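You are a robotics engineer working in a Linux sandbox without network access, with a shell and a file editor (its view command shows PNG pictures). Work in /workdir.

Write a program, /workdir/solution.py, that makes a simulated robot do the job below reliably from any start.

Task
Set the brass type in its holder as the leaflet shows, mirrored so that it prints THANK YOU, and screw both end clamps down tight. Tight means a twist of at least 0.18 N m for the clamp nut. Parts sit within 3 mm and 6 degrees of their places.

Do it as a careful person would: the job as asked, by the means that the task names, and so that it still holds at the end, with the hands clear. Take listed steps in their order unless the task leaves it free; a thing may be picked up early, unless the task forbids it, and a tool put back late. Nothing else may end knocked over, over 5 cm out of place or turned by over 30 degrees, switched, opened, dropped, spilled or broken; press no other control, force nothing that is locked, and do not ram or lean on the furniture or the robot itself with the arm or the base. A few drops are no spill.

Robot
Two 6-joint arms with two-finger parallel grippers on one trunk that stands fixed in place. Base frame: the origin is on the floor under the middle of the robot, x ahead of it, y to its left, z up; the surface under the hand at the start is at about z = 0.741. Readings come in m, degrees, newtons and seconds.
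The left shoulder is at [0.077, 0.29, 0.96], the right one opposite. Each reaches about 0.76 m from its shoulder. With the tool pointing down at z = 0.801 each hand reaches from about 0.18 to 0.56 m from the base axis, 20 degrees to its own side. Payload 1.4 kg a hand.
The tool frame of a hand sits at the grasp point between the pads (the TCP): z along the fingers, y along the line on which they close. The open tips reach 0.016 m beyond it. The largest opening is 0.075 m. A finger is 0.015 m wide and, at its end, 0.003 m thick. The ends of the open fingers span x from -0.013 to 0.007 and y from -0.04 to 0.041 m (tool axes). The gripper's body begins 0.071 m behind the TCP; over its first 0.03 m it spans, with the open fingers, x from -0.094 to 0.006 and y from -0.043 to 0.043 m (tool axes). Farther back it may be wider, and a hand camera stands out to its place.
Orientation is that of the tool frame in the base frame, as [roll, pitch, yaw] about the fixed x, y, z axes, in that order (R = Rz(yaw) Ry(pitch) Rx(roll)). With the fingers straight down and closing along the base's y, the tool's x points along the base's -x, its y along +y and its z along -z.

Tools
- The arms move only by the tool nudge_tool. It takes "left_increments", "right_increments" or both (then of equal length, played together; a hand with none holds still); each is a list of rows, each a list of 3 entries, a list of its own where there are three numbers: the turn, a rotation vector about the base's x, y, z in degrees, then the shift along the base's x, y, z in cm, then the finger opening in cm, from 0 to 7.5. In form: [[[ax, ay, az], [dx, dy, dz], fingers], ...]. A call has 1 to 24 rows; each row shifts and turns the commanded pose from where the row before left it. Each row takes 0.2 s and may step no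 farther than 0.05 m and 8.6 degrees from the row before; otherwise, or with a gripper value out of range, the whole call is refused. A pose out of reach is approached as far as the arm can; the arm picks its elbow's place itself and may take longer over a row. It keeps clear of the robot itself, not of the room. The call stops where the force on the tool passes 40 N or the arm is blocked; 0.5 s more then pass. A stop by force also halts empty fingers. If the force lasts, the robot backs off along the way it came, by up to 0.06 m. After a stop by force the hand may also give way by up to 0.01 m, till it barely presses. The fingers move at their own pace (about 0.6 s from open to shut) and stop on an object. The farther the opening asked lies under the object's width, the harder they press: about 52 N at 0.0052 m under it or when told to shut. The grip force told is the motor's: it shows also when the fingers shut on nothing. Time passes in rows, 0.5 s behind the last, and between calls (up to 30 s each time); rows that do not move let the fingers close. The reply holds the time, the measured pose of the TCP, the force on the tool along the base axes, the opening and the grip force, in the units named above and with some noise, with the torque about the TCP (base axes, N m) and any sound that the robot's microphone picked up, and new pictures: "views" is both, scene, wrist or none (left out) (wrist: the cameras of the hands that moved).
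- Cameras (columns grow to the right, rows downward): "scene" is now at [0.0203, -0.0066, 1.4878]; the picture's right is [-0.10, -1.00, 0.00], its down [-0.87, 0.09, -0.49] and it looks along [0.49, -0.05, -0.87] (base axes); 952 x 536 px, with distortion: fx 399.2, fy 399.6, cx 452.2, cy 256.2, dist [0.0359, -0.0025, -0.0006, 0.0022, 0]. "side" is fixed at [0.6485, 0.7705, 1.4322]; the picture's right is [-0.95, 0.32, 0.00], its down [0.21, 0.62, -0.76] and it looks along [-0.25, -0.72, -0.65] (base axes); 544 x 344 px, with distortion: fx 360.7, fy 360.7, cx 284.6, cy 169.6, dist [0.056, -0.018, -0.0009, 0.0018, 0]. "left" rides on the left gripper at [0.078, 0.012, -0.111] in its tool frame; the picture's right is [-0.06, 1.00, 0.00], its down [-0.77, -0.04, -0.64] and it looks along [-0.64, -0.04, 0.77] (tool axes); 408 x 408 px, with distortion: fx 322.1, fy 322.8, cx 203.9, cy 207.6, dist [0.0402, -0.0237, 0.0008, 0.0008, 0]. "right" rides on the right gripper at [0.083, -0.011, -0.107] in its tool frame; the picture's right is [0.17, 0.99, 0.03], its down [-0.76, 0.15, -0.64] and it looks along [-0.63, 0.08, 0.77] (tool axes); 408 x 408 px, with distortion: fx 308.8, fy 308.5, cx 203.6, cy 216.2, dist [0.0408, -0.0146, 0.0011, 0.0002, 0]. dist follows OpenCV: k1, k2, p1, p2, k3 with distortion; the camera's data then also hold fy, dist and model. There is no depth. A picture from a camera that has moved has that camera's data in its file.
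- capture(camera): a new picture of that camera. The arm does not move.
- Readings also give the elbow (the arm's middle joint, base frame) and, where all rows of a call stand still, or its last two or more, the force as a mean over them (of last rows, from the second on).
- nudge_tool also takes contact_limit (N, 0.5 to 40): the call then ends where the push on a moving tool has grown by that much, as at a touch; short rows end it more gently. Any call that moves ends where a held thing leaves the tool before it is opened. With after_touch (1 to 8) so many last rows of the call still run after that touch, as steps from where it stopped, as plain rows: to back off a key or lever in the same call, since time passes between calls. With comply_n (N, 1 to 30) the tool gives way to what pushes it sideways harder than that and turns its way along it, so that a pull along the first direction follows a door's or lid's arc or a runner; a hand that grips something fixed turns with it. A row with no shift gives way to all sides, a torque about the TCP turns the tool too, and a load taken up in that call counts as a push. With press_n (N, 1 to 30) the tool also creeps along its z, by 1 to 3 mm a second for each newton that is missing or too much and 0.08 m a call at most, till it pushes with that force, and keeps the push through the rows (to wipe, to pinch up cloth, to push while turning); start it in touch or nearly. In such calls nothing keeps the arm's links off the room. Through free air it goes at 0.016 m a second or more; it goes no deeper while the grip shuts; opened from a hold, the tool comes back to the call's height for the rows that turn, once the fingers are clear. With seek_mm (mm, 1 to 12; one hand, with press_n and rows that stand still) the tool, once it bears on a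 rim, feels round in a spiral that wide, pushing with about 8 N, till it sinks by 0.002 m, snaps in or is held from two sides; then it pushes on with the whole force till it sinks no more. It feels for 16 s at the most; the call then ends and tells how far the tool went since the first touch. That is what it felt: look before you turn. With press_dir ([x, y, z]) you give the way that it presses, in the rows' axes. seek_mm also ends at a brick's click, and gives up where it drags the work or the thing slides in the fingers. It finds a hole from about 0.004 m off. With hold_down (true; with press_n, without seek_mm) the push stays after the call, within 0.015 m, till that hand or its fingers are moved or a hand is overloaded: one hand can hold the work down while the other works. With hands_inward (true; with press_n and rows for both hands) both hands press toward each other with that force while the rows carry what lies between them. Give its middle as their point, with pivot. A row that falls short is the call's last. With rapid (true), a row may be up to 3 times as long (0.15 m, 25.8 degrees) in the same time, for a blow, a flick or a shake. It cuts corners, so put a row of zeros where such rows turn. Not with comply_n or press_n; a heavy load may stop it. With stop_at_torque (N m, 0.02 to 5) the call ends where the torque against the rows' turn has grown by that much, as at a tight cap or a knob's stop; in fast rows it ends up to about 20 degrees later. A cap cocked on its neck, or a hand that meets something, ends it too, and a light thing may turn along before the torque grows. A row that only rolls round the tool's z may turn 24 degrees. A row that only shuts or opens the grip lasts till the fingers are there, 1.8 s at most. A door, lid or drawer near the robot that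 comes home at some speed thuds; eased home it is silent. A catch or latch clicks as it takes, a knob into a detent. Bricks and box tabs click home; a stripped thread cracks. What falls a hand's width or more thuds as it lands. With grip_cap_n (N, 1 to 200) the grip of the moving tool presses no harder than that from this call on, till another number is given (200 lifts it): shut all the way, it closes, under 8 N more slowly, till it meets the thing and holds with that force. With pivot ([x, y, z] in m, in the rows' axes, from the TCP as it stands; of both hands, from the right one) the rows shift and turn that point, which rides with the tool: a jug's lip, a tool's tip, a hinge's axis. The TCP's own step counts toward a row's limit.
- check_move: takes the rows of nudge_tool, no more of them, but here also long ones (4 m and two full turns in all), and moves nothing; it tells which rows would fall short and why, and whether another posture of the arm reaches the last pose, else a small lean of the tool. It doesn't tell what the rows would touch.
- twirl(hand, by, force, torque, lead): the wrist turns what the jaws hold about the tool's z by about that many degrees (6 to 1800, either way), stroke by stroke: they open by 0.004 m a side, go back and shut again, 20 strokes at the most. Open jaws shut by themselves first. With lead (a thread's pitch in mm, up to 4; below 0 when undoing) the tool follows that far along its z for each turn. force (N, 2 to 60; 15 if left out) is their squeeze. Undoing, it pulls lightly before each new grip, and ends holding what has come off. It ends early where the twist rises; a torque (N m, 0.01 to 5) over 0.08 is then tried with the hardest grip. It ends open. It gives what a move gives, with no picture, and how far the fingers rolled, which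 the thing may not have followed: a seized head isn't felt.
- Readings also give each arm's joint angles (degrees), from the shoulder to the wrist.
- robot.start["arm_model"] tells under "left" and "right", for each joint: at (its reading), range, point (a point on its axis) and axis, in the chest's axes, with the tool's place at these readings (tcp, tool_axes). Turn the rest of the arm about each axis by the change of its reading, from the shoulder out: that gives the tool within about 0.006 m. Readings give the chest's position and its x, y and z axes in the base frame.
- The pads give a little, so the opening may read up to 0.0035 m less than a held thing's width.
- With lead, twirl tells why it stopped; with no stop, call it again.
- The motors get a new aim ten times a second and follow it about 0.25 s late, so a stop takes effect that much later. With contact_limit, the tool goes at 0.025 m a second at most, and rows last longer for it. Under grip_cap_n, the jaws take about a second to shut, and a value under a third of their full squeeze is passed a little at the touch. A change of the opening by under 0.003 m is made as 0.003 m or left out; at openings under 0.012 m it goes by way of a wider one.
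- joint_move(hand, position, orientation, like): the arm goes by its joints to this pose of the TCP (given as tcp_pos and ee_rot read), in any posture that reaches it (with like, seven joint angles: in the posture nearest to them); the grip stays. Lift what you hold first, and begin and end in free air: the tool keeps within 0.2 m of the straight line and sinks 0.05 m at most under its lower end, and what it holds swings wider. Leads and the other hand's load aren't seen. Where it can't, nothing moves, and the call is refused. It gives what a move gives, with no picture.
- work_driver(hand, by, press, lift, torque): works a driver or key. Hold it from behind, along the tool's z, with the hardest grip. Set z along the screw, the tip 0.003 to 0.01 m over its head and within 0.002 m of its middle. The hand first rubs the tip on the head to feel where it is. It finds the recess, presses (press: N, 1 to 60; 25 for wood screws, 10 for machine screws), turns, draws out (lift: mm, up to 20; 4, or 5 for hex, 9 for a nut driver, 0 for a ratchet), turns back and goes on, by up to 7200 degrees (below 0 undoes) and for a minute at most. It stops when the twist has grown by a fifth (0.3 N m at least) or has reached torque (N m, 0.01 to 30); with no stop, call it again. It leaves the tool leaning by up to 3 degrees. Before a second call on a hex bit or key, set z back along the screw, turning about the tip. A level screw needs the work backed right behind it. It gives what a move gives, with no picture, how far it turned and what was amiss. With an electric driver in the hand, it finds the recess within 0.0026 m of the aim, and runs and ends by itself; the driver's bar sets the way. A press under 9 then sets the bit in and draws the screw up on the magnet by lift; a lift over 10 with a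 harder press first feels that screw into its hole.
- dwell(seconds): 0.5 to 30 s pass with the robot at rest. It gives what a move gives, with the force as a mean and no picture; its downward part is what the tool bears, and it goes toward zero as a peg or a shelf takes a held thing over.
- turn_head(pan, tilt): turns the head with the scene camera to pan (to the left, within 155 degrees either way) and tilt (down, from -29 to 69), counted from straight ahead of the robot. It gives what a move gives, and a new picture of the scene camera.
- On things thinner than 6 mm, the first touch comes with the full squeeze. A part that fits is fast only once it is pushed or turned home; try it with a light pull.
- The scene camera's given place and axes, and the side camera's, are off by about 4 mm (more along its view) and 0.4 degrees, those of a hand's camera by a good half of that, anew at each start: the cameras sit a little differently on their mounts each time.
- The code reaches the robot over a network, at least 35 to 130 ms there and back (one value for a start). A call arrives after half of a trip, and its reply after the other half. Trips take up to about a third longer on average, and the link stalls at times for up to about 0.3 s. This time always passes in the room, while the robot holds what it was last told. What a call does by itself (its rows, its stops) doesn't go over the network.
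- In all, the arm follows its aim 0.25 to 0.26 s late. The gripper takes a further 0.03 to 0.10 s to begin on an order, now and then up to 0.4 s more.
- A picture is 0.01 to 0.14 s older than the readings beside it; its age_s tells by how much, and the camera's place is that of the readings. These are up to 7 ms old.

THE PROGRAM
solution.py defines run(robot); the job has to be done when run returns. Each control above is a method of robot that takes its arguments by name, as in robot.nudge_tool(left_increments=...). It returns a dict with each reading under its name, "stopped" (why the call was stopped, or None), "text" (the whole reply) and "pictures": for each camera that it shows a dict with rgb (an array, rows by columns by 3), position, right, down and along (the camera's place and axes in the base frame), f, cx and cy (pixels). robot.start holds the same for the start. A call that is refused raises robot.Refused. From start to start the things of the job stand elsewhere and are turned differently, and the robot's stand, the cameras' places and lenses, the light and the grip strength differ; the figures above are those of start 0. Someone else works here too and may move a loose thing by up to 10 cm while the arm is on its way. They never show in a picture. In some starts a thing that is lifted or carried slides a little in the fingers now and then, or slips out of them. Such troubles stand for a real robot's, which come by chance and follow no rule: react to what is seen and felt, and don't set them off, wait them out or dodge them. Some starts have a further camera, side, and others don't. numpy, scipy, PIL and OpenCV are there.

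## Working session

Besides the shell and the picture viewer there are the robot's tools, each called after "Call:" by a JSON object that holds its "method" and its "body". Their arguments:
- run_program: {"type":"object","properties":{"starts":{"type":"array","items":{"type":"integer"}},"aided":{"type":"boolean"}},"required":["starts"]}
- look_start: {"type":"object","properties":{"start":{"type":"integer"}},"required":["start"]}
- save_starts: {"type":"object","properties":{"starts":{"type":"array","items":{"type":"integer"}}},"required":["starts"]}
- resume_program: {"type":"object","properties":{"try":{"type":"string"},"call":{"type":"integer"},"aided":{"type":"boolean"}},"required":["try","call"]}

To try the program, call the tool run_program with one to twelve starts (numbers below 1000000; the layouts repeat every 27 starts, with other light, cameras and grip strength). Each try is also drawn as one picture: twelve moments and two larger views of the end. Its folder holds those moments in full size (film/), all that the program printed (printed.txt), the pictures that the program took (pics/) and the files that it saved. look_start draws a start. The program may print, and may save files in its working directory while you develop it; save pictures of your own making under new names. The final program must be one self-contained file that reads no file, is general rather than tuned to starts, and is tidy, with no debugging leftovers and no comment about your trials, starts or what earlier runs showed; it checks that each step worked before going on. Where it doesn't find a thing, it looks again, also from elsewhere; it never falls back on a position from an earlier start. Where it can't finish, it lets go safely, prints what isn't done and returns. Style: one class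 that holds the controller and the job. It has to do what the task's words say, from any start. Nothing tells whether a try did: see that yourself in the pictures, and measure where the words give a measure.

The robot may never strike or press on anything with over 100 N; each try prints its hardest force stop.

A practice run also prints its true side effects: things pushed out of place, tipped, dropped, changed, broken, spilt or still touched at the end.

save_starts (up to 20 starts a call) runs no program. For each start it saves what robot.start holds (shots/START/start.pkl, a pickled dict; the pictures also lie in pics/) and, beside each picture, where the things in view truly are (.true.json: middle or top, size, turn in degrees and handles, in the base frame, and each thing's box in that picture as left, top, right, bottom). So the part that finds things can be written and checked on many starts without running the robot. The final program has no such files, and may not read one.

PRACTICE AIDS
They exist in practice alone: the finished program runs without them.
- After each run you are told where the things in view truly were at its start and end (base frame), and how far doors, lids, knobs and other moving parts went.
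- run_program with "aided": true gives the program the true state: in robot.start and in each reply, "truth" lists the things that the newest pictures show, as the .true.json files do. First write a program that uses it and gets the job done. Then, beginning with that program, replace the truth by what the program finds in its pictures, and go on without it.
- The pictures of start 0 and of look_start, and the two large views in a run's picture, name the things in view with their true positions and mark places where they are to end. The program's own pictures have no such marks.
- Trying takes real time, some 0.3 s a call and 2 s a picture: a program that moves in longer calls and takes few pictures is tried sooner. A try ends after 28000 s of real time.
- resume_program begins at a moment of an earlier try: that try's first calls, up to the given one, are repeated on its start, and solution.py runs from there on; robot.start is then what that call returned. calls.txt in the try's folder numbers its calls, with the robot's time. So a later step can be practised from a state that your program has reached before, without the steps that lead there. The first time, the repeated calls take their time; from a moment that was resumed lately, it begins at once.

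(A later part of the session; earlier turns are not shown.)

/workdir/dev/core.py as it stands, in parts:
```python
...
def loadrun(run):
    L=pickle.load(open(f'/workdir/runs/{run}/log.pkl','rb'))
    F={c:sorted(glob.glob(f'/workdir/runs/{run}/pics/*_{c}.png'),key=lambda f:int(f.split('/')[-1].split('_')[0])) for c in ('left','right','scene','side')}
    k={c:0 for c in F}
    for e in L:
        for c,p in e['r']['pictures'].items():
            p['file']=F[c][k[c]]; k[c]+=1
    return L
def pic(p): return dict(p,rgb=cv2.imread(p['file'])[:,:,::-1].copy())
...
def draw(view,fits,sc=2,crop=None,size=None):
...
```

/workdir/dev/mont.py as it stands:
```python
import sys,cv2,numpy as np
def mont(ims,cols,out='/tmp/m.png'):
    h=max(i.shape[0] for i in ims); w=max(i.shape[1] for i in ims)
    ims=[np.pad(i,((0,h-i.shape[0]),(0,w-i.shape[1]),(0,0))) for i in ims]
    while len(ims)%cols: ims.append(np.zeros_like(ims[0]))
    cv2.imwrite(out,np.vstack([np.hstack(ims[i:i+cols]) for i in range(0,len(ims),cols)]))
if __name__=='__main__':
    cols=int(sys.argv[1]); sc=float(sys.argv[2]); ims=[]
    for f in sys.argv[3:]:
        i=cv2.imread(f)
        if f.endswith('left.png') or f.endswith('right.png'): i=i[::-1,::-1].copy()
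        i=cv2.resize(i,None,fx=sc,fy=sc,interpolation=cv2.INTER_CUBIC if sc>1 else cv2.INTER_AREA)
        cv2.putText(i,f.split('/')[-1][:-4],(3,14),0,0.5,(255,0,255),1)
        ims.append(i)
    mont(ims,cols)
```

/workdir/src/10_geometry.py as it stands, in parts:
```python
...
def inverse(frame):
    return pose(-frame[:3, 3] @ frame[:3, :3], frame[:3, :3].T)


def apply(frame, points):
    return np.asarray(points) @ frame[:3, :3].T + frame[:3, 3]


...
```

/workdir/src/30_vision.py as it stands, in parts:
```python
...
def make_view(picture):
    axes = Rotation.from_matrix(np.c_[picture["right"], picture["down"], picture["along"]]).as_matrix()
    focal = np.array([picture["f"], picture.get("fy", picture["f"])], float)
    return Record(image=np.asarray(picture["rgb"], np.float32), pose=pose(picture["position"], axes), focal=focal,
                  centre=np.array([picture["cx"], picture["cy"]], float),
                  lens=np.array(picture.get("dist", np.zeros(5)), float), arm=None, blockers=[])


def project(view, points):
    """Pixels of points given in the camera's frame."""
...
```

```bash
cd /workdir/dev; sed -n '/^\[1097\]/,$p' ../runs/039_start58/notes.txt | grep -v "lower\|fit holder\|fit odd" | head -24 | cut -c1-150; sed -n '/^\[69\]/,$p' ../runs/038_start33/notes.txt | grep "recognise" | head; grep -n "recognise.*\(clamp\|nut\)" ../runs/039_start58/notes.txt ../runs/038_start33/notes.txt | grep -v fit | cut -c1-150; sed -n '/^\[831\]/,$p' ../runs/039_start56/notes.txt | grep -v "lower\|fit holder\|fit odd" | head -70 | cut -c1-170
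```

```text
[1097] STOPPED stopped in row 10 (left hand): the held thing left the tool; the commanded pose is now the measured one
[1097] SETBACK stopped in row 10 (left hand): the held thing left the tool; the commanded pose is now the measured one
[1097] CHECKPOINT advance clamp
[1105]    recognise [394. 188.] [('clamp', 0.87, 0.93)]
[1105]     fit recognise clamp 0.93 108 [0. 0. 0. 0. 0. 0.]
[1108] MOVE clamp left 0.0 15.0 0.0 True 0.54
[1111]     fit track clamp 0.97 108 [ 2.5  1.1 -2.5  0.6 -0.6  0.1]
[1113]     fit track clamp 0.94 108 [ 1.9  0.6 -2.   0.2 -0.5 -0. ]
[1118]   grasp error [ 0.7  0.4  0.8 -0.4 -0.4 -0.2]
[1119]   width 20.2 20.7
[1120]     fit grip 0.97 75 [ 1.7 -0.1 -1.5  0.1 -0.5  0.3]
[1120]   moved by closing [-0.3  0.4  0.   0.4 -0.   0.2]
[1124]     fit grip 0.93 75 [ 0.2  0.  -0.1 -0.  -0.   0.1]
[1126]     fit grip 0.99 75 [ 0.4 -0.  -0.3 -0.  -0.1  0.1]
[1126]   over [ 1.6  1.3 27.3  0.1 -0.2 -0.1]
[1138]   touched down [ 0.7  1.1 16.1  0.   0.   0.1]
[1142]     fit grip 0.99 75 [ 0.3 -0.  -0.2  0.  -0.1  0. ]
[1144]     fit grip 0.99 75 [ 0.3 -0.  -0.2 -0.  -0.   0. ]
[1144]   over [ 3.5  1.6 25.7  0.3 -0.2 -0.2]
[1157]   touched down [ 0.4  0.4 15.9  0.2  0.7 -0.2]
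[1161]     fit grip 0.97 75 [ 0.3 -0.  -0.2  0.   0.1  0. ]
[1163]     fit grip 0.99 75 [ 0.2 -0.  -0.2 -0.   0.1  0. ]
[1163]   over [ 1.6  0.7 27.9  0.2 -0.1  0. ]
[1191]   touched down [-0.1  0.1 -0.7 -0.2  0.2 -0.1]
[77]    recognise [682. -54.] []
[77]    recognise [682. -54.] []
[79]    recognise [682. -54.] []
[79]    recognise [682. -54.] []
[81]    recognise [682. -54.] []
[81]    recognise [682. -54.] []
[89]    recognise [ 742. -430.] []
[89]    recognise [ 742. -430.] []
[91]    recognise [ 742. -430.] []
[91]    recognise [ 742. -430.] []
../runs/039_start58/notes.txt:25:[28]    recognise [ 620. -140.] [('nut', 0.92, 1.0)]
../runs/039_start58/notes.txt:28:[30]    recognise [ 536. -166.] [('nut', 0.93, 1.0)]
../runs/039_start58/notes.txt:31:[32]    recognise [ 448. -170.] [('clamp', 0.9, 0.96)]
../runs/039_start58/notes.txt:45:[44]    recognise [598.  86.] [('clamp', 0.84, 0.93)]
../runs/039_start58/notes.txt:1124:[1105]    recognise [394. 188.] [('clamp', 0.87, 0.93)]
../runs/038_start33/notes.txt:23:[26]    recognise [690. -96.] [('nut', 0.91, 1.0)]
../runs/038_start33/notes.txt:26:[28]    recognise [ 366. -128.] [('clamp', 0.9, 0.97)]
../runs/038_start33/notes.txt:29:[30]    recognise [ 500. -134.] [('nut', 0.92, 1.0)]
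../runs/038_start33/notes.txt:48:[44]    recognise [416. 334.] [('clamp', 0.94, 0.99)]
[831] STOPPED stopped in row 5 (right hand): the held thing left the tool; the commanded pose is now the measured one
[831] SETBACK stopped in row 5 (right hand): the held thing left the tool; the commanded pose is now the measured one
[831] CHECKPOINT advance K
[839]    recognise [ 328. -196.] []
[839]    recognise [ 328. -196.] [('K (toppled, 1)', 0.92, 0.9), ('K (toppled, 2)', 0.96, 0.97), ('K (toppled, 0)', 0.92, 0.9)]
[839]     fit recognise K (toppled, 2) 0.97 66 [0. 0. 0. 0. 0. 0.]
[841]    recognise [ 327.6 -196.2] []
[841]     fit track K (toppled, 2) 0.86 66 [-0.   0.1  0.8  1.5 -0.1  1.3]
[843]    recognise [ 327.7 -195.9] []
[843]     fit track K (toppled, 2) 0.89 66 [-0.3  0.3 -2.3  0.4  0.3  1.8]
[846] MOVE K (toppled, 2) right 0.0 15.0 0.0 True 0.14
[849]     fit track K (toppled, 2) 0.97 66 [-0.8 -0.2 -0.1  0.7  0.4 -0.2]
[851]     fit track K (toppled, 2) 0.96 66 [-0.4  0.3 -0.2  1.2  0.2  0.5]
[855]   grasp error [ 0.2  0.1 -0.7 -0.3  0.4 -0.3]
[856]   width 22.6 21.0
[857]     fit grip 0.95 45 [ 0.1 -0.8 -0.6  1.   0.1  0.3]
[857]   moved by closing [-0.5 -0.9  0.   0.2  0.   0.3]
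[862]     fit grip 0.96 45 [-0.3 -0.1  0.2  0.1  0.1 -0. ]
[868]   touched down [ 0.1 -0.7 -0.6 -0.1  0.3 -0. ]
[872]     fit track K (toppled, 2) 0.98 55 [ 0.8  0.2  0.3  0.1 -0.1 -0.4]
[872] CHECKPOINT advance K
[872] MOVE K (toppled, 2) right 0.0 47.0 -2.0 True 2.25
[876]     fit track K (toppled, 2) 0.98 66 [-0.4 -1.3 -0.4 -0.4 -0.2  0.2]
[878]     fit track K (toppled, 2) 0.88 66 [ 0.4 -0.5 -0.3 -0.1 -0.2  1. ]
[882]   grasp error [-0.6  0.6  0.2  0.1  0.2  0. ]
[883]   width 22.6 21.0
[884]     fit grip 0.90 37 [-0.2  0.2 -0.3 -0.3 -0.  -0.1]
[884]   moved by closing [-0.5  1.2  0.  -0.  -0.  -0.1]
[888]     fit grip 1.00 37 [ 0.1 -0.1  0.6  0.2  0.2 -0. ]
[894]   touched down [ 2.5  1.4  1.1  1.  -0.4 -0.2]
[898]     fit track K (toppled, 1) 0.94 51 [ 1.3  0.7  3.  -1.1 -0.8  0. ]
[901]    recognise [ 391.3 -213.3] [('heart', 0.88, 0.54)]
[901]     fit track K (toppled, 1) 0.91 66 [-0.5  0.2 -0.3  0.3 -2.   0.8]
[903]    recognise [ 391.  -213.3] [('heart', 0.88, 0.53)]
[903]     fit track K (toppled, 1) 0.69 66 [-0.3  0.4  0.2  0.2 -1.5 -0.3]
[905]    recognise [ 390.9 -213.3] [('heart', 0.89, 0.58)]
[905]     fit track K (toppled, 1) 0.77 66 [-1.  -0.4  0.3  0.  -0.8  0.7]
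[905] CHECKPOINT advance K
[905] MOVE K (toppled, 1) right 0.0 15.0 0.0 True 0.14
[908]     fit track K (toppled, 1) 0.86 66 [ 0.1 -0.4 -1.   0.8  2.3  0.8]
[910]     fit track K (toppled, 1) 0.87 66 [ 0.7  0.3 -1.   0.1  2.   0.5]
[918]   grasp error [-0.3 -0.6  1.   0.1 -0.1  0.1]
[919]   width 15.6 16.5
[920]     fit grip 0.96 28 [ 1.1  0.1 -1.8  0.1  3.2  0. ]
[920]   moved by closing [-0.1 -0.9  0.  -0.1 -0.  -0.1]
[924]     fit grip 1.00 28 [ 0.4  0.1 -0.3 -0.   0.  -0.1]
[930]   touched down [-0.5 -0.5 -0.4 -0.  -0.1  0.1]
[934]     fit track K (toppled, 1) 0.90 66 [ 1.2  2.1 -1.2  0.5  2.9  0.9]
[934] CHECKPOINT advance K
[934] MOVE K (toppled, 1) right 0.0 47.0 -2.0 True 2.26
[938]     fit track K (toppled, 1) 0.94 66 [ 1.1 -1.2 -0.5 -0.6  1.1 -0.7]
[940]     fit track K (toppled, 1) 0.94 66 [ 0.8 -0.5 -0.3 -0.6  0.9 -0.4]
[945]   grasp error [ 0.1 -0.3 -0.6 -0.3 -0.3 -0. ]
[946]   width 15.8 16.5
[947]     fit grip 0.96 27 [ 0.2 -0.1 -0.1 -0.2  0.2 -0. ]
[947]   moved by closing [ 0.2 -0.   0.   0.3 -0.   0.4]
[951]     fit grip 0.88 26 [-0.  -0.1 -0.3 -0.   0.  -0.1]
[957]   touched down [-2.   0.2  0.8 -0.4  0.4 -0.3]
[961]     fit track K (toppled, 0) 0.72 52 [-2.5 -0.3  0.1 -0.   1.9  0.3]
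[964]    recognise [ 394.9 -214.8] [('heart', 0.88, 0.52)]
[964]     fit track K (toppled, 0) 0.79 66 [-0.   1.2 -1.8 -0.   0.6 -0.3]
[966]    recognise [ 395.  -215.7] [('heart', 0.87, 0.54)]
[966]     fit track K (toppled, 0) 0.97 66 [-0.6 -1.3 -3.2 -0.9  0.2  0. ]
[968]    recognise [ 394.8 -215.6] [('heart', 0.89, 0.62)]
[968]     fit recognise heart 0.62 83 [0. 0. 0. 0. 0. 0.]
[968] CHECKPOINT advance K
[977]    recognise [ 742. -580.] []
[977]    recognise [ 742. -580.] []
[982] SETBACK the K was not found
[982] CHECKPOINT advance K
```

```bash
cd /workdir/dev; cat > crop.py <<'E'
# crop.py size_px scale cols run:n:x:y ...
from core import *
r,sc,cols=int(sys.argv[1]),float(sys.argv[2]),int(sys.argv[3]); ims=[]; R={}
for a in sys.argv[4:]:
    run,n,x,y=a.split(':'); L=R.setdefault(run,None) or {e['n']:e for e in loadrun(run)}; R[run]=L; e=L[int(n)]; (h,p),=e['r']['pictures'].items(); v=make_view(pic(p))
    cam=v.pose if h=='scene' else e['tool'][h]@inverse([k['mount'][h] for k in L.values() if 'mount' in k][-1])
    i=draw(v,[],sc,np.r_[project(v,apply(inverse(cam),[float(x)/1e3,float(y)/1e3,.75])),r]); cv2.putText(i,a[9:],(3,14),0,.45,(0,255,255),1); ims.append(i)
mont(ims,cols)
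E
python3 crop.py 65 3 4 039_start58:32:448:-170 039_start58:44:598:86 039_start58:1105:394:188 039_start58:1111:394:188 038_start33:26:690:-96 038_start33:77:682:-54 038_start33:81:682:-54 039_start56:968:395:-215
```

```text
(no output)
```

View /tmp/m.png

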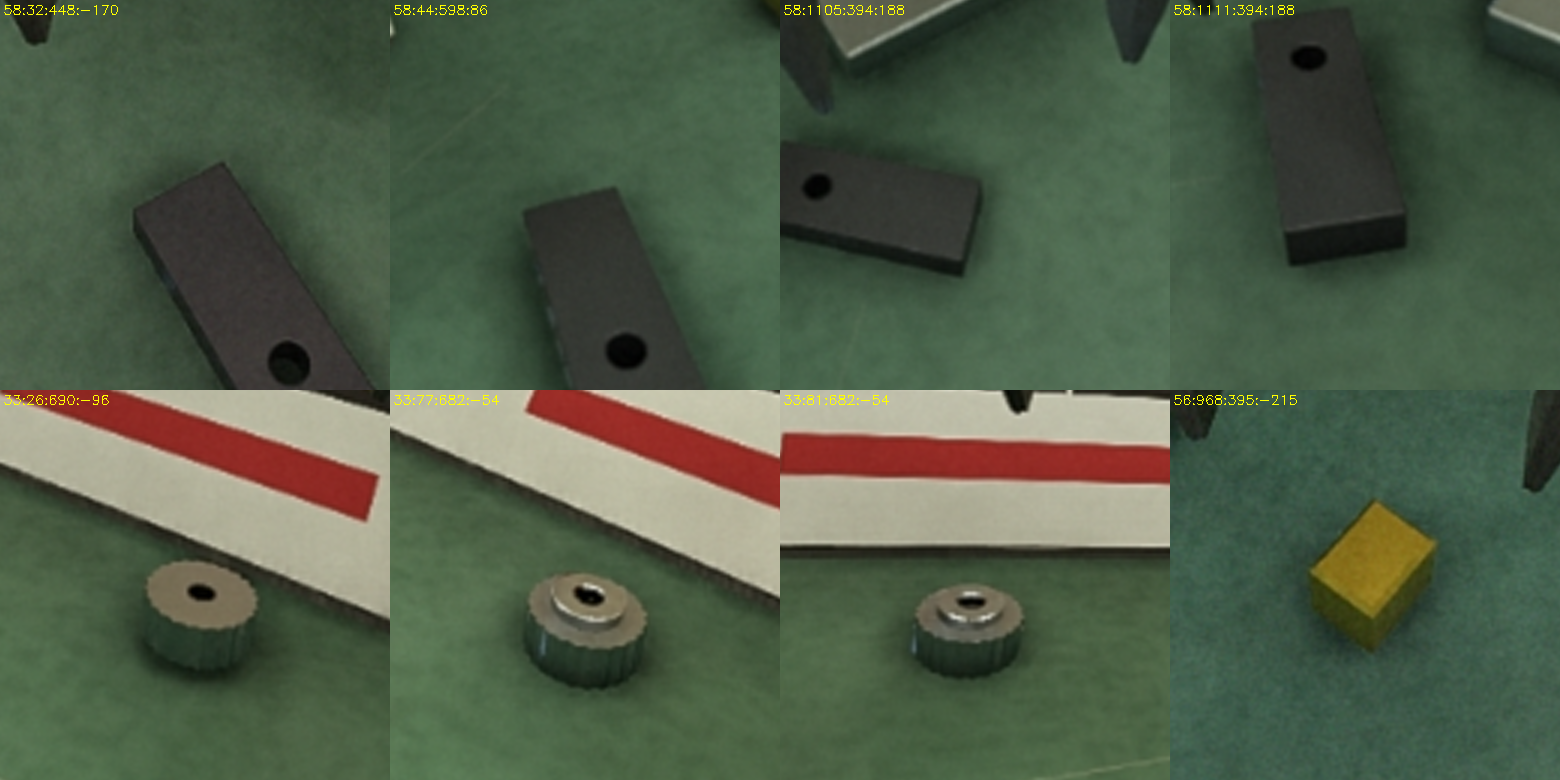

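```bash
cd /workdir; for r in 68 54 58; do n=$(grep -n "did not go into" runs/039_start$r/notes.txt | head -1 | cut -d: -f1); head -$n runs/039_start$r/notes.txt | tac | sed '/MOVE/q' | tac | grep -v "lower\|fit holder\|  over" | awk '!/fit grip/ || c++<3' | head -22; echo; done; for r in 55 47; do sed -n '/MOVE O/,$p' runs/039_start$r/notes.txt | grep -v lower | head -14; grep "recognise.*'O'" runs/039_start$r/notes.txt; done; python3 - <<'E'
import glob,re,collections
for run in ('032','034','037','039'):
    D=collections.defaultdict(list)
    for r in sorted(glob.glob(f'/workdir/runs/{run}*')):
        k=None
        for l in open(r+'/notes.txt'):
            m=re.match(r'\[(\d+)\] MOVE (\w+) (\w+) .* (True|False)',l)
            if m: k=(m[2] if m[2] in('clamp','nut') else 'type') if m[4]=='True' else None; D[k].append(0)
            elif 'MOVE' in l: k=None; D[k].append(0)
            if '  over' in l: D[k][-1]+=1
    for k in ('clamp','nut','type'): print(run,k,sorted(collections.Counter(D[k]).items()))
E
```

```text
[933] MOVE clamp left 0.0 15.0 0.0 True 0.3
[939]     fit track clamp 0.93 108 [ 0.3 -0.7 -2.   1.   0.1  0.6]
[941]     fit track clamp 0.98 108 [ 1.  -0.2 -1.3  1.   0.2  0.4]
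[946]   grasp error [ 0.1 -0.3 -0.  -0.   0.1  0.2]
[947]   width 20.0 20.7
[948]     fit grip 0.97 75 [ 0.6 -0.1 -1.2  0.9  0.2 -0.2]
[948]   moved by closing [-0.7 -1.2 -0.  -0.1 -0.  -0.2]
[952]     fit grip 0.99 75 [-0.  -0.   0.1 -0.4 -0.1 -0. ]
[954]     fit grip 0.99 76 [-0.1 -0.   0.1 -0.5 -0.1 -0. ]
[979]   touched down [-0.2 -0.4 -0.7  0.3  0.9  0.5]
[981]    SLID [-0.1 -0.  -0.  -0.6  1.2  0.2]
[981]   eased [-0.7 -0.3 -0.6 -0.1  2.2  0.8]
[981]   grounded [-1.4 -0.3 -0.  -0.1  2.2  0.8]
[992]   touched down [-0.5 -0.8 -0.6 -0.5 -0.1  0.2]
[994]   eased [-1.3 -0.6 -0.4 -0.4  0.   0.1]
[994]   grounded [-1.8 -0.6 -0.  -0.4  0.   0.1]
[1000]   touched down [-0.8 -1.   5.3 -0.4 -0.1 -0.6]
[1020]   touched down [ 1.1  0.7 16.6 -0.3 -0.2 -0.6]
[1041]   touched down [ 0.1  0.4 16.7  0.1 -0.   0. ]
[1057]   touched down [ 1.2  0.8 16.8  0.7  0.8  0. ]
[1077]   touched down [ 0.   0.5 16.4  0.4  1.   0.1]
[1096]   touched down [ 0.4  0.  16.8 -0.1  0.1 -0.1]

[53] MOVE clamp right 180.0 15.0 0.0 True 1.45
[57]     fit search clamp 0.94 108 [-1.8 -3.6 -0.8 -0.5  0.4 -0.5]
[59]     fit search clamp 0.97 108 [-0.3 -0.5 -0.8 -0.2  0.4  0.1]
[64]   grasp error [ 1.4 -0.4  0.3 -0.1  0.1  0.1]
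[65]   width 20.0 20.7
[66]     fit grip 0.93 55 [-0.3 -0.2  0.1  0.1  0.4 -0.3]
[66]   moved by closing [-0.2 -0.5 -0.  -0.1  0.  -0. ]
[70]     fit grip 0.85 54 [-0.4 -0.1 -0.2  0.  -0.4  0. ]
[72]     fit grip 0.83 54 [-0.4 -0.  -0.3  0.  -0.3 -0.1]
[84]   touched down [-0.1 -0.8 13.2 -0.5  0.8  0.4]
[102]   touched down [ 0.2  0.1 13.2 -0.1 -0.2 -0.1]
[120]   touched down [-0.5  0.8 13.2 -0.1  0.3 -0.1]
[138]   touched down [-1.1  2.3 13.4  0.2  0.2  0.1]
[157]   touched down [ 0.2 -0.2 13.2  0.1  0.1  0.1]
[174]   touched down [-0.5  0.7 13.4 -0.4  0.6 -0.1]
[194]   touched down [-0.3  0.7 13.2 -0.2 -0.1  0. ]
[213]   touched down [-0.2  0.1 13.4 -0.2 -0.   0. ]
[231]   touched down [-0.2  0.  13.6  0.   0.1  0.2]
[249]   touched down [-0.1  0.7 13.3  0.1  0.1  0.1]
[249] SETBACK the clamp did not go into its seat

[842] MOVE clamp left 180.0 22.0 0.0 True 0.85
[845]     fit track clamp 0.95 86 [-1.5 -0.6 -3.3 -0.3  0.5  0. ]
[847]     fit track clamp 0.92 108 [-1.6  0.4 -2.4 -0.4  0.2  0. ]
[852]   grasp error [ 0.3 -0.1  0.7  0.2 -0.2  0.3]
[853]   width 19.7 20.7
[854]     fit grip 0.96 54 [-0.4  0.  -0.4  0.2 -0.6  0.1]
[854]   moved by closing [ 0.1 -0.1 -0.   0.1 -0.  -0.4]
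[858]     fit grip 0.81 54 [-0.7  0.1 -0.6 -0.1  0.6 -0.1]
[860]     fit grip 0.93 56 [-1.3  0.  -0.6 -0.2  2.8  0.1]
[860]    SLID [-1.2  0.1 -0.6 -0.   2.2  0.2]
[874]   touched down [-0.7 -0.9 15.2  0.1  3.  -0.1]
[880]    SLID [ 0.   0.  -0.3 -0.1 -1.8 -0.2]
[897]   touched down [-0.5 -0.3 14.9  0.  -0.6  0.4]
[922]   touched down [-0.4  0.2 14.9 -0.5  0.4 -0.4]
[928]    SLID [-0.6  0.  -0.1  0.1  1.9  0.3]
[944]   touched down [-0.2  0.5 14.7  0.   2.8  0.1]
[948]    SLID [ 0.4  0.  -0.  -0.  -1.8 -0.2]
[964]   touched down [-0.5 -0.4 14.7  0.1  1.5 -0.2]
[968]    SLID [-0.3  0.  -0.   0.1  1.5  0.2]
[986]   touched down [-0.5 -1.2 14.7 -0.3  0.2  0.1]
[992]    SLID [ 0.3 -0.   0.   0.  -1.5 -0.2]
[1008]   touched down [-1.  -1.5 14.5 -0.5 -1.1 -0.6]

[679] MOVE O left 90.0 36.0 0.0 False 4.41
[683]     fit track O 0.71 101 [ 0.9 -0.2 -2.4 -0.1  0.4 -1.4]
[685]     fit track O 0.64 101 [ 0.2 -0.2 -0.5  0.4 -0.2  0.9]
[693]   grasp error [ 3.1 -0.2  2.2  0.7  0.1  0.2]
[694]   width 26.7 18.9
[694] SETBACK the O was not gripped
[694] CHECKPOINT advance O
[696] MOVE O left 90.0 36.0 0.0 False 4.4
[700]     fit track O 0.77 101 [-0.7 -0.2 -1.3 -0.8 -0.   2.1]
[702]     fit track O 0.62 101 [-0.2  0.8 -0.4  0.2 -0.3  2.1]
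[708]   grasp error [ 0.6 -0.2 -1.   0.   0.2  0.3]
[709]   width 26.7 18.9
[709] SETBACK the O was not gripped
[709] CHECKPOINT advance O
[44]    recognise [656. 226.] [('O', 1.02, 0.78), ('O', 1.02, 0.8)]
[887] MOVE O left 75.0 5.0 0.0 False 5.42
[890]     fit track O 0.70 117 [-1.1 -1.  -1.9  0.4  1.5 -3.1]
[892]     fit track O 0.67 117 [ 1.2 -0.4 -1.2 -0.8  0.4 -3.3]
[897]   grasp error [ 0.8 -0.4 -0.6  0.   0.2 -0.6]
[898]   width 20.1 18.9
[898] SETBACK the O was not gripped
[898] CHECKPOINT advance O
[900] MOVE O left 75.0 5.0 0.0 False 5.42
[904]     fit track O 0.77 117 [ 0.7 -1.3 -2.2 -0.7 -0.2 -4.2]
[906]     fit track O 0.72 117 [ 0.6 -0.4 -1.  -0.7 -0.2 -4.5]
[910]   grasp error [-0.4  0.5 -0.6 -0.3 -0.3 -0.6]
[911]   width 20.1 18.9
[911] SETBACK the O was not gripped
[911] CHECKPOINT advance O
[40]    recognise [238. 110.] [('O', 1.04, 0.87), ('O', 1.04, 0.88)]
032 clamp [(0, 2), (1, 8), (2, 3), (3, 1)]
032 nut [(1, 12)]
032 type [(0, 1), (1, 52), (2, 3)]
034 clamp [(0, 2), (1, 19), (2, 2), (3, 1), (8, 1)]
034 nut [(0, 1), (1, 20), (2, 2)]
034 type [(0, 2), (1, 86), (2, 12), (3, 1)]
037 clamp [(1, 10), (2, 5), (3, 2), (5, 1), (6, 1), (8, 1)]
037 nut [(1, 16), (2, 3), (3, 1)]
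037 type [(0, 2), (1, 83), (2, 7), (3, 4), (4, 3), (6, 2), (7, 1), (9, 1), (10, 10)]
039 clamp [(0, 1), (1, 11), (2, 6), (3, 2), (4, 1), (6, 1), (8, 1), (10, 2)]
039 nut [(0, 1), (1, 19), (2, 1)]
039 type [(0, 6), (1, 83), (2, 6), (3, 1), (4, 2), (6, 2)]
```

```bash
cd /workdir; wc -l src/*; cat src/10_geometry* src/20_shapes* src/25_grasp*
```

```text
   121 src/10_geometry.py
   143 src/20_shapes.py
   109 src/25_grasp.py
   249 src/30_vision.py
    91 src/35_bench.py
   197 src/40_arm.py
    43 src/50_settings.py
    95 src/60_control.py
   145 src/62_move.py
   243 src/64_look.py
   113 src/66_plan.py
   384 src/68_job.py
     4 src/90_run.py
  1937 total
"""Sets the brass type of THANK YOU in its holder and screws both end clamps down.

Lengths are in metres and angles in radians; a pose is a 4 x 4 matrix. The holder's frame has
x along the row to the right, y away from the red stripe and z up from the top of the plate.
A part's frame stands on its foot and is parallel to the holder's once the part is in place.
"""
import itertools
from contextlib import suppress
from types import SimpleNamespace as Record

import cv2
import numpy as np
from scipy.ndimage import gaussian_filter1d
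from scipy.spatial import ConvexHull
from scipy.spatial.transform import Rotation

MM = 0.001
DEG = np.pi / 180
EX, EY, EZ = np.eye(3)


# ---------------------------------------------------------------- geometry

def rotation(vector):
    return cv2.Rodrigues(np.asarray(vector, float))[0]


def rotation_vector(matrix):
    skew = (matrix - matrix.T)[[2, 0, 1], [1, 2, 0]] / 2
    if np.trace(matrix) < -0.9:
        return Rotation.from_matrix(matrix).as_rotvec()
    return skew / np.sinc(np.arctan2(np.linalg.norm(skew), (np.trace(matrix) - 1) / 2) / np.pi)


def pose(position=(0, 0, 0), axes=np.eye(3)):
    result = np.eye(4)
    result[:3, :3] = axes
    result[:3, 3] = position
    return result


def upright(position, yaw):
    return pose(position, rotation(yaw * EZ))


def inverse(frame):
    return pose(-frame[:3, 3] @ frame[:3, :3], frame[:3, :3].T)


def apply(frame, points):
    return np.asarray(points) @ frame[:3, :3].T + frame[:3, 3]


def screw(vector):
    """The pose for three shifts followed by a rotation vector."""
    return pose(vector[:3], rotation(vector[3:]))


def between(first, second):
    """The shift and turn that lead from the first pose to the second, in the first one's axes."""
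    step = inverse(first) @ second
    return np.r_[step[:3, 3], rotation_vector(step[:3, :3])]


def shifted(frame, shift):
    return pose(frame[:3, 3] + shift, frame[:3, :3])


def turned(frame, vector, pivot):
    turn = rotation(vector)
    return pose(pivot + turn @ (frame[:3, 3] - pivot), turn @ frame[:3, :3])


def wrap(angle, period=2 * np.pi):
    return (angle + period / 2) % period - period / 2


def yaw_of(frame):
    return np.arctan2(frame[1, 0] - frame[0, 1], frame[0, 0] + frame[1, 1])


def unit(vectors):
    return vectors / np.maximum(np.linalg.norm(vectors, axis=-1, keepdims=True), 1e-12)


def tool_axes(heading, lean, bank=0.0):
    """Fingers down with the camera looking along heading, then swung to the left by bank and forward by lean."""
    return rotation(heading * EZ) @ rotation(bank * EX) @ rotation(-lean * EY) @ np.diag([-1.0, 1.0, -1.0])


def corners(xs, ys, zs):
    return np.array(list(itertools.product(xs, ys, zs)), float)


def solid(points):
    """The bounding planes of the convex hull of the points."""
    return np.unique(ConvexHull(points).equations.round(9), axis=0)


def clearance(points, planes):
    return (points @ planes[:, :3].T + planes[:, 3]).max(-1)


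def hidden(eye, points, planes, margin):
    """Whether the lines from the eye to the points pass through a solid grown by the margin."""
    start = planes[:, :3] @ eye + planes[:, 3] - margin
    end = points @ planes[:, :3].T + planes[:, 3] - margin
    cross = start / np.where(np.abs(start - end) < 1e-12, 1e-12, start - end)
    enter = np.where(start > 0, np.where(end > 0, 2, cross), 0).max(-1)
    leave = np.where((start <= 0) & (end > 0), cross, 1).min(-1)
    return enter < leave


def arc(x, y, radius, first=0, last=345, count=24):
    angles = np.linspace(first, last, count) * DEG
    return [(x + radius * np.cos(a), y + radius * np.sin(a)) for a in angles]


def rectangle(left, right, near, far):
    return [(left, near), (right, near), (right, far), (left, far)]


# ---------------------------------------------------------------- the parts, the holder and the hand

ROW = ("T", "H", "A", "N", "K", "heart", "Y", "O", "U")
TYPE_WIDTH = {name: width * MM for name, width in zip(ROW, (15.5, 17.0, 18.2, 17.6, 16.5, 21.0, 17.6, 18.9, 17.1))}
TYPE_DEPTH, TYPE_BODY, TYPE_HEIGHT = 21.0 * MM, 21.1 * MM, 22.6 * MM
REVERSIBLE = ("H", "N", "O")
# A type that has toppled is a plain block, which is narrow along its axis 0, 1 or 2.
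TOPPLED = {f"{name} (toppled, {axis})": Record(letter=name, rolled=f"{name} (toppled, {(axis - 1) % 3})",
                                               size=np.where(np.arange(3) == axis, TYPE_WIDTH[name], TYPE_DEPTH))
           for name in ROW for axis in range(3)}
# Outlines of the mirrored faces in mm, with the raised metal to the left of the line.
GLYPHS = {
    "T": [[(6.6, 8.2), (-6.6, 8.2), (-6.6, 4.4), (-1.9, 4.4), (-1.9, -8.2), (1.9, -8.2), (1.9, 4.4), (6.6, 4.4)]],
    "H": [[(-7.2, -8.2), (-3.4, -8.2), (-3.4, -1.9), (3.4, -1.9), (3.4, -8.2), (7.2, -8.2), (7.2, 8.2),
           (3.4, 8.2), (3.4, 1.9), (-3.4, 1.9), (-3.4, 8.2), (-7.2, 8.2)]],
    "A": [[(1.9, 8.2), (-1.9, 8.2), (-7.8, -8.2), (-3.9, -8.2), (-2.6, -4.4), (2.6, -4.4), (3.9, -8.2), (7.8, -8.2)],
          [(0, 2.9), (1.5, -1.3), (-1.5, -1.3)]],
    "N": [[(-7.3, -8.2), (-3.5, -8.2), (3.5, 2.2), (3.5, -8.2), (7.3, -8.2), (7.3, 8.2), (3.5, 8.2),
           (-3.5, -2.2), (-3.5, 8.2), (-7.3, 8.2)]],
    "K": [[(2.8, 8.2), (2.8, 1.8), (-2.4, 8.2), (-7, 8.2), (-1.3, 1.2), (-7, -8.2), (-2.7, -8.2), (1.6, -0.9),
           (2.8, -2.2), (2.8, -8.2), (6.6, -8.2), (6.6, 8.2)]],
    "heart": [[(0, -8.2)] + arc(4.5, 3.1, 4.7, -42, 163, 9) + arc(-4.5, 3.1, 4.7, 17, 222, 9)[1:]],
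    "Y": [[(-1.9, -1.5), (-1.9, -8.2), (1.9, -8.2), (1.9, -1.5), (7.7, 8.2), (3.4, 8.2), (0, 2.2), (-3.4, 8.2),
           (-7.7, 8.2)]],
    "O": [arc(0, 0, 8.2), arc(0, 0, 4.3)[::-1]],
    "U": [[(-3.5, 8.2), (-7.3, 8.2)] + arc(0, -0.9, 7.3, 180, 360, 10) + [(7.3, 8.2), (3.5, 8.2)]
          + arc(0, -0.9, 3.5, 360, 180, 7)],
}
CLAMP_NOSE, CLAMP_TAIL, CLAMP_WIDTH, CLAMP_HEIGHT, CLAMP_HOLE = 37.7 * MM, 12.9 * MM, 20.7 * MM, 10.8 * MM, 3.6 * MM
CLAMP_MIDDLE = (CLAMP_TAIL - CLAMP_NOSE) / 2
NUT_RADIUS, NUT_HEIGHT, NUT_HOLE = 12.7 * MM, 12 * MM, 3.0 * MM
PLATE_END, PLATE_SIDE, PLATE_THICKNESS = 144.2 * MM, 31.35 * MM, 10.8 * MM
RAIL_END, RAIL_INSIDE, RAIL_OUTSIDE, RAIL_HEIGHT = 93.2 * MM, 11.7 * MM, 15.9 * MM, 8.8 * MM
STRIPE_END, STRIPE_INSIDE, STRIPE_HEIGHT = 29.9 * MM, 23.9 * MM, 1.2 * MM
TAB_END, TAB_SIDE, TAB_HEIGHT = 166.8 * MM, 12.0 * MM, 3.6 * MM
# The plate's rim is bevelled, so the parts stand this far above the edges that show.
BEVEL = 1.2 * MM
STUD_PLACE, STUD_RADIUS, STUD_HEIGHT = 119.65 * MM, 3 * MM, 18.2 * MM

# One finger in the tool's frame, y counted from its gripping face: the outline that the hand camera sees.
FINGER_OUTLINE = MM * np.array([[-43.8, 1.4, -28.8], [-6.9, -0.1, 14.4], [5.7, 0.3, 15.8], [5.8, 2.9, 14.0],
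                                [5.9, 7.4, -12.2], [6.05, 26.25, -57.6]])
FINGER_PIECES = [MM * np.vstack(rings) for rings in (
    (corners((-7, 6), (0, 3), (16,)), corners((-30, 6), (0, 7.6), (-12,))),
    (corners((-30, 6), (0, 7.6), (-12,)), corners((-70, 6), (0, 27), (-58, -90))))]
PALM = MM * corners((-90, 7), (-80, 80), (-120, -62))
FINGER_SOLIDS = [[solid(piece * [1, side, 1]) for piece in FINGER_PIECES] for side in (-1, 1)]
PALM_SOLID = solid(PALM)
TIP = 16 * MM

# On leaving a face across its edge, the colour changes in any way, turns greener, darkens or brightens.
PLAIN, TINT, PALE, DARK = range(4)
EDGE_COLOUR = np.array([[0, 0, 0], [0, 0, 0], [-0.65, -0.62, -0.44], [0.58, 0.58, 0.58]])


def line_samples(start, end, spacing, look=PLAIN, weight=1.0, skip=0.5 * MM):
    """Rows of point, direction, look and weight along an edge."""
    start, end = np.asarray(start, float), np.asarray(end, float)
    length = np.linalg.norm(end - start)
    count = max(1, round((length - 2 * skip) / spacing))
    along = skip + (np.arange(count)[:, None] + 0.5) / count * (length - 2 * skip)
    direction = (end - start) / length
    return np.c_[start + along * direction, np.tile(np.r_[direction, look, weight], (count, 1))]


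def ring_samples(outline, height, spacing, look=PLAIN, weight=1.0):
    ring = np.c_[outline, np.full(len(outline), height)]
    return np.vstack([line_samples(a, b, spacing, look, weight) for a, b in zip(ring, np.roll(ring, -1, 0))])


def block(outline, low, high, spacing, top=(PLAIN, 1.0), sides=1.0, foot=1.0):
    """The edges and the solid of an upright prism."""
    edges = [ring_samples(outline, high, spacing, *top), ring_samples(outline, low, spacing, PLAIN, foot)]
    edges += [line_samples((*c, low), (*c, high), spacing, PLAIN, sides) for c in outline]
    edges = np.vstack(edges)
    return edges[edges[:, 7] > 0], solid([(*c, z) for c in outline for z in (low, high)])


def shape(blocks, extra, box):
    return Record(edges=np.vstack([edges for edges, _ in blocks] + extra), solids=[s for _, s in blocks], box=box)


def type_shape(name):
    half, deep = TYPE_WIDTH[name] / 2, TYPE_DEPTH / 2
    body = block(rectangle(-half, half, -deep, deep), 0, TYPE_BODY, 2.5 * MM, top=(PLAIN, 0.5), foot=0.7)
    face = [ring_samples(MM * np.array(ring), TYPE_HEIGHT, 2 * MM, PALE) for ring in GLYPHS[name]]
    return shape([body], face, corners((-half, half), (-deep, deep), (0, TYPE_HEIGHT)))


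def toppled_shape(size):
    x, y, z = size / [2, 2, 1]
    return shape([block(rectangle(-x, x, -y, y), 0, z, 2.5 * MM, foot=0.7)], [], corners((-x, x), (-y, y), (0, z)))


def clamp_shape():
    """The clamp's frame stands under its hole; its nose points along -x."""
    outline = rectangle(-CLAMP_NOSE, CLAMP_TAIL, -CLAMP_WIDTH / 2, CLAMP_WIDTH / 2)
    hole = ring_samples(arc(0, 0, CLAMP_HOLE, 0, 330, 12), CLAMP_HEIGHT, 3 * MM, DARK)
    return shape([block(outline, 0, CLAMP_HEIGHT, 2.5 * MM)], [hole],
                 corners((-CLAMP_NOSE, CLAMP_TAIL), (-CLAMP_WIDTH / 2, CLAMP_WIDTH / 2), (0, CLAMP_HEIGHT)))


def nut_shape():
    hole = ring_samples(arc(0, 0, NUT_HOLE, 0, 330, 12), NUT_HEIGHT, 3 * MM, DARK)
    body = block(arc(0, 0, NUT_RADIUS, 0, 350, 36), 0, NUT_HEIGHT, 3 * MM, sides=0, foot=0)
    return shape([body], [hole], corners((-NUT_RADIUS, NUT_RADIUS), (-NUT_RADIUS, NUT_RADIUS), (0, NUT_HEIGHT)))


def holder_shape():
    """The plate's sides mirror the green bench, so its top stands out by its tint all round."""
    spacing, floor = 4 * MM, -PLATE_THICKNESS
    plate = rectangle(-PLATE_END, PLATE_END, -PLATE_SIDE, PLATE_SIDE)
    blocks = [block(plate, floor, 0, spacing, top=(TINT, 1.0), sides=0, foot=0)]
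    for side in (-1, 1):
        rail = rectangle(-RAIL_END, RAIL_END, *sorted((side * RAIL_INSIDE, side * RAIL_OUTSIDE)))
        tab = rectangle(*sorted((side * (PLATE_END - 5 * MM), side * TAB_END)), -TAB_SIDE, TAB_SIDE)
        blocks += [block(rail, 0, RAIL_HEIGHT, 9 * MM, top=(PLAIN, 0.4), sides=0, foot=0),
                   block(tab, floor, floor + TAB_HEIGHT, spacing, top=(PLAIN, 0.6), sides=0, foot=0)]
    stripe = ring_samples(rectangle(-STRIPE_END, STRIPE_END, -PLATE_SIDE, -STRIPE_INSIDE), STRIPE_HEIGHT, 2 * MM, TINT)
    return shape(blocks, [stripe[stripe[:, 1] > MM - PLATE_SIDE]], None)


def finger_shape(opening):
    edges = []
    for side in (-1, 1):
        chain = (FINGER_OUTLINE + opening / 2 * EY) * [1, side, 1]
        chain[0] += 0.25 * (chain[1] - chain[0])
        chain[-1] += 0.2 * (chain[-2] - chain[-1])
        edges += [line_samples(a, b, 3 * MM) for a, b in zip(chain, chain[1:])]
    return Record(edges=np.vstack(edges), solids=[])


def hand_solids(tool, opening):
    """The fingers and the palm as pairs of pose and solid."""
    return [(tool, PALM_SOLID)] + [(tool @ pose(side * opening / 2 * EY), piece)
                                   for side, pieces in zip((-1, 1), FINGER_SOLIDS) for piece in pieces]


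SHAPES = {"clamp": clamp_shape(), "nut": nut_shape(), **{name: type_shape(name) for name in ROW},
          **{name: toppled_shape(lie.size) for name, lie in TOPPLED.items()}}
HOLDER = holder_shape()
PLATE = Record(edges=HOLDER.edges[HOLDER.edges[:, 6] == TINT], solids=HOLDER.solids)


# ---------------------------------------------------------------- grasps and the room that they need

HEADINGS = np.arange(24) * 15 * DEG
LEANS = np.array([5, 15, 22, 29, 36, 42, 47, 51, 55]) * DEG
SWEEP_BANKS = np.array([55, 50, 45]) * DEG
# A toppled type is taken with this lean and tipped by this angle; it settles the rest of the way by itself.
ROLL_LEAN, ROLL_ANGLE = 47 * DEG, 78 * DEG
OFFSETS = np.array([0, -2, 2, -4, 4, -5.5, 5.5, -7]) * MM
# Ground plans as rows of middle x and y, half length and width, rounding and height.
PLANS = {**{name: [(0, 0, TYPE_WIDTH[name] / 2, TYPE_DEPTH / 2, 0, TYPE_HEIGHT)] for name in ROW},
         **{name: [(0, 0, *lie.size[:2] / 2, 0, lie.size[2])] for name, lie in TOPPLED.items()},
         "clamp": [(CLAMP_MIDDLE, 0, CLAMP_TAIL - CLAMP_MIDDLE, CLAMP_WIDTH / 2, 0, CLAMP_HEIGHT)],
         "nut": [(0, 0, 0, 0, NUT_RADIUS, NUT_HEIGHT)],
         None: [(0, 0, 0, 0, 14 * MM, TYPE_HEIGHT)],
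         "holder": [(0, 0, PLATE_END, PLATE_SIDE, 0, 0), (0, 0, TAB_END, TAB_SIDE, 0, -2 * MM),
                    *((0, side * (RAIL_INSIDE + RAIL_OUTSIDE) / 2, RAIL_END, (RAIL_OUTSIDE - RAIL_INSIDE) / 2, 0, RAIL_HEIGHT)
                      for side in (-1, 1)),
                    *((side * STUD_PLACE, 0, 0, 0, STUD_RADIUS, STUD_HEIGHT) for side in (-1, 1))]}


def spaced(start, end, spacing):
    return np.linspace(start, end, 2 + int(np.abs(end - start).max() / spacing))


def skin(points, spacing):
    """Points all over the sides of a body that tapers from its first four corners to its last four."""
    rings = spaced(points[[0, 1, 3, 2]], points[[4, 5, 7, 6]], spacing)
    return np.vstack([spaced(a, b, spacing)[1:] for ring in rings for a, b in zip(ring, np.roll(ring, 1, 0))])


FINGER_SKIN = np.vstack([skin(FINGER_PIECES[0], 3.5 * MM), skin(FINGER_PIECES[1][[0, 1, 2, 3, 4, 6, 8, 10]], 12 * MM)])
PALM_SKIN = skin(MM * corners((-96, 7), (-48, 48), (-56, -100)), 25 * MM)
CAMERA_SKIN = skin(MM * corners((-20, 20), (-13, 13), (-20, 0)), 7 * MM)
WRIST_SKIN = skin(MM * corners((-145, 0), (-35, 35), (-135, -260)), 40 * MM)


def hand_skin(mount, *openings):
    fingers = [(FINGER_SKIN + opening / 2 * EY) * [1, side, 1] for opening in openings for side in (-1, 1)]
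    return np.vstack([*fingers, PALM_SKIN, apply(inverse(mount), CAMERA_SKIN)])


def ground_plan(name, place):
    """A thing's ground plan in the base frame, with its yaw added to each row."""
    plan = np.array(PLANS[name])
    plan[:, [0, 1, 5]] = apply(place, plan[:, [0, 1, 5]])
    return np.c_[plan, np.full(len(plan), yaw_of(place))]


def gap_to(plan, points):
    """The least distance from the points to the things of a ground plan."""
    offsets = (points[:, None, :2] - plan[:, :2]) @ [1, 1j] * np.exp(-1j * plan[:, 6])
    outside = np.abs([offsets.real, offsets.imag]) - plan[:, 2:4].T[:, None]
    aside = np.hypot(*outside.clip(0)) + outside.max(0).clip(None, 0) - plan[:, 4]
    return np.maximum(aside, points[:, 2:] - plan[:, 5]).min(initial=1)


def squared(name, heading):
    """The nearest heading at which the fingers lie flat on the part."""
    return heading if name == "nut" else heading - wrap(heading, 90 * DEG)


def span(name, heading):
    """How wide a part is between fingers of this heading."""
    return 2 * NUT_RADIUS if name == "nut" else np.ptp(SHAPES[name].box @ rotation(heading * EZ)[:, 1])


def grasp_pose(name, heading, lean, offset):
    """The tool's pose in the part's frame, with the fingertips moved forward from its middle by the offset."""
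    axes, middle = tool_axes(heading, lean), 0
    if name == "clamp":
        middle = CLAMP_MIDDLE if abs(np.sin(heading)) > 0.7 else -3 * MM
    lowest = np.array([min(lean / (45 * DEG), 1) * 6 * MM, 0, TIP])
    height = (RAIL_HEIGHT + 2.3 * MM if name in ROW else 2.8 * MM) + (6 * MM - lowest[0]) * np.sin(lean)
    return pose(middle * EX + rotation(heading * EZ) @ [offset, 0, height] - axes @ lowest, axes)


def sweep_pose(body, heading, bank):
    """The tool's pose with the flank on the camera's side against a part, and the tips a little past its middle."""
    axes, middle = tool_axes(heading, 0, bank), body[::2].mean(0)
    past = 0.55 * np.ptp(body[:, 2]) * unit(axes[:, 2] * [1, 1, 0])
    behind = (((body - middle) @ axes[:, 0]).min() - 6 * MM) * axes[:, 0]
    return pose(middle + past + behind + 5.5 * MM * EZ - TIP * axes[:, 2], axes)


def tipping(name, angle):
    """A toppled type's pose in its own frame once it is tipped by this angle over its edge on the +x side."""
    return turned(np.eye(4), angle * EY, TOPPLED[name].size[0] / 2 * EX)


def squeezed(name, grip):
    """A part's pose in the tool's frame once the closing fingers have squared and centred it."""
    middle = apply(grip, SHAPES[name].box.mean(0))
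    across = grip[1, :3] * [1, 1, 0]
    across = unit(across if name == "nut" else across * (np.abs(across) == np.abs(across).max()))
    normal = grip[:3, :3] @ across
    turn = unit(np.cross(normal, EY)) * np.arccos(np.clip(normal[1], -1, 1))
    return shifted(turned(grip, turn, middle), -middle[1] * EY)


def opening_for(name, heading):
    return span(name, heading) + 13 * MM


def clockwise_room(efforts):
    """For each grasp in a table of efforts, how far its heading can turn clockwise through possible grasps."""
    runs = np.cumprod([np.roll(efforts < np.inf, count, 1) for count in range(14)], 0)
    return runs[1:].sum(0) * HEADINGS[1]
```

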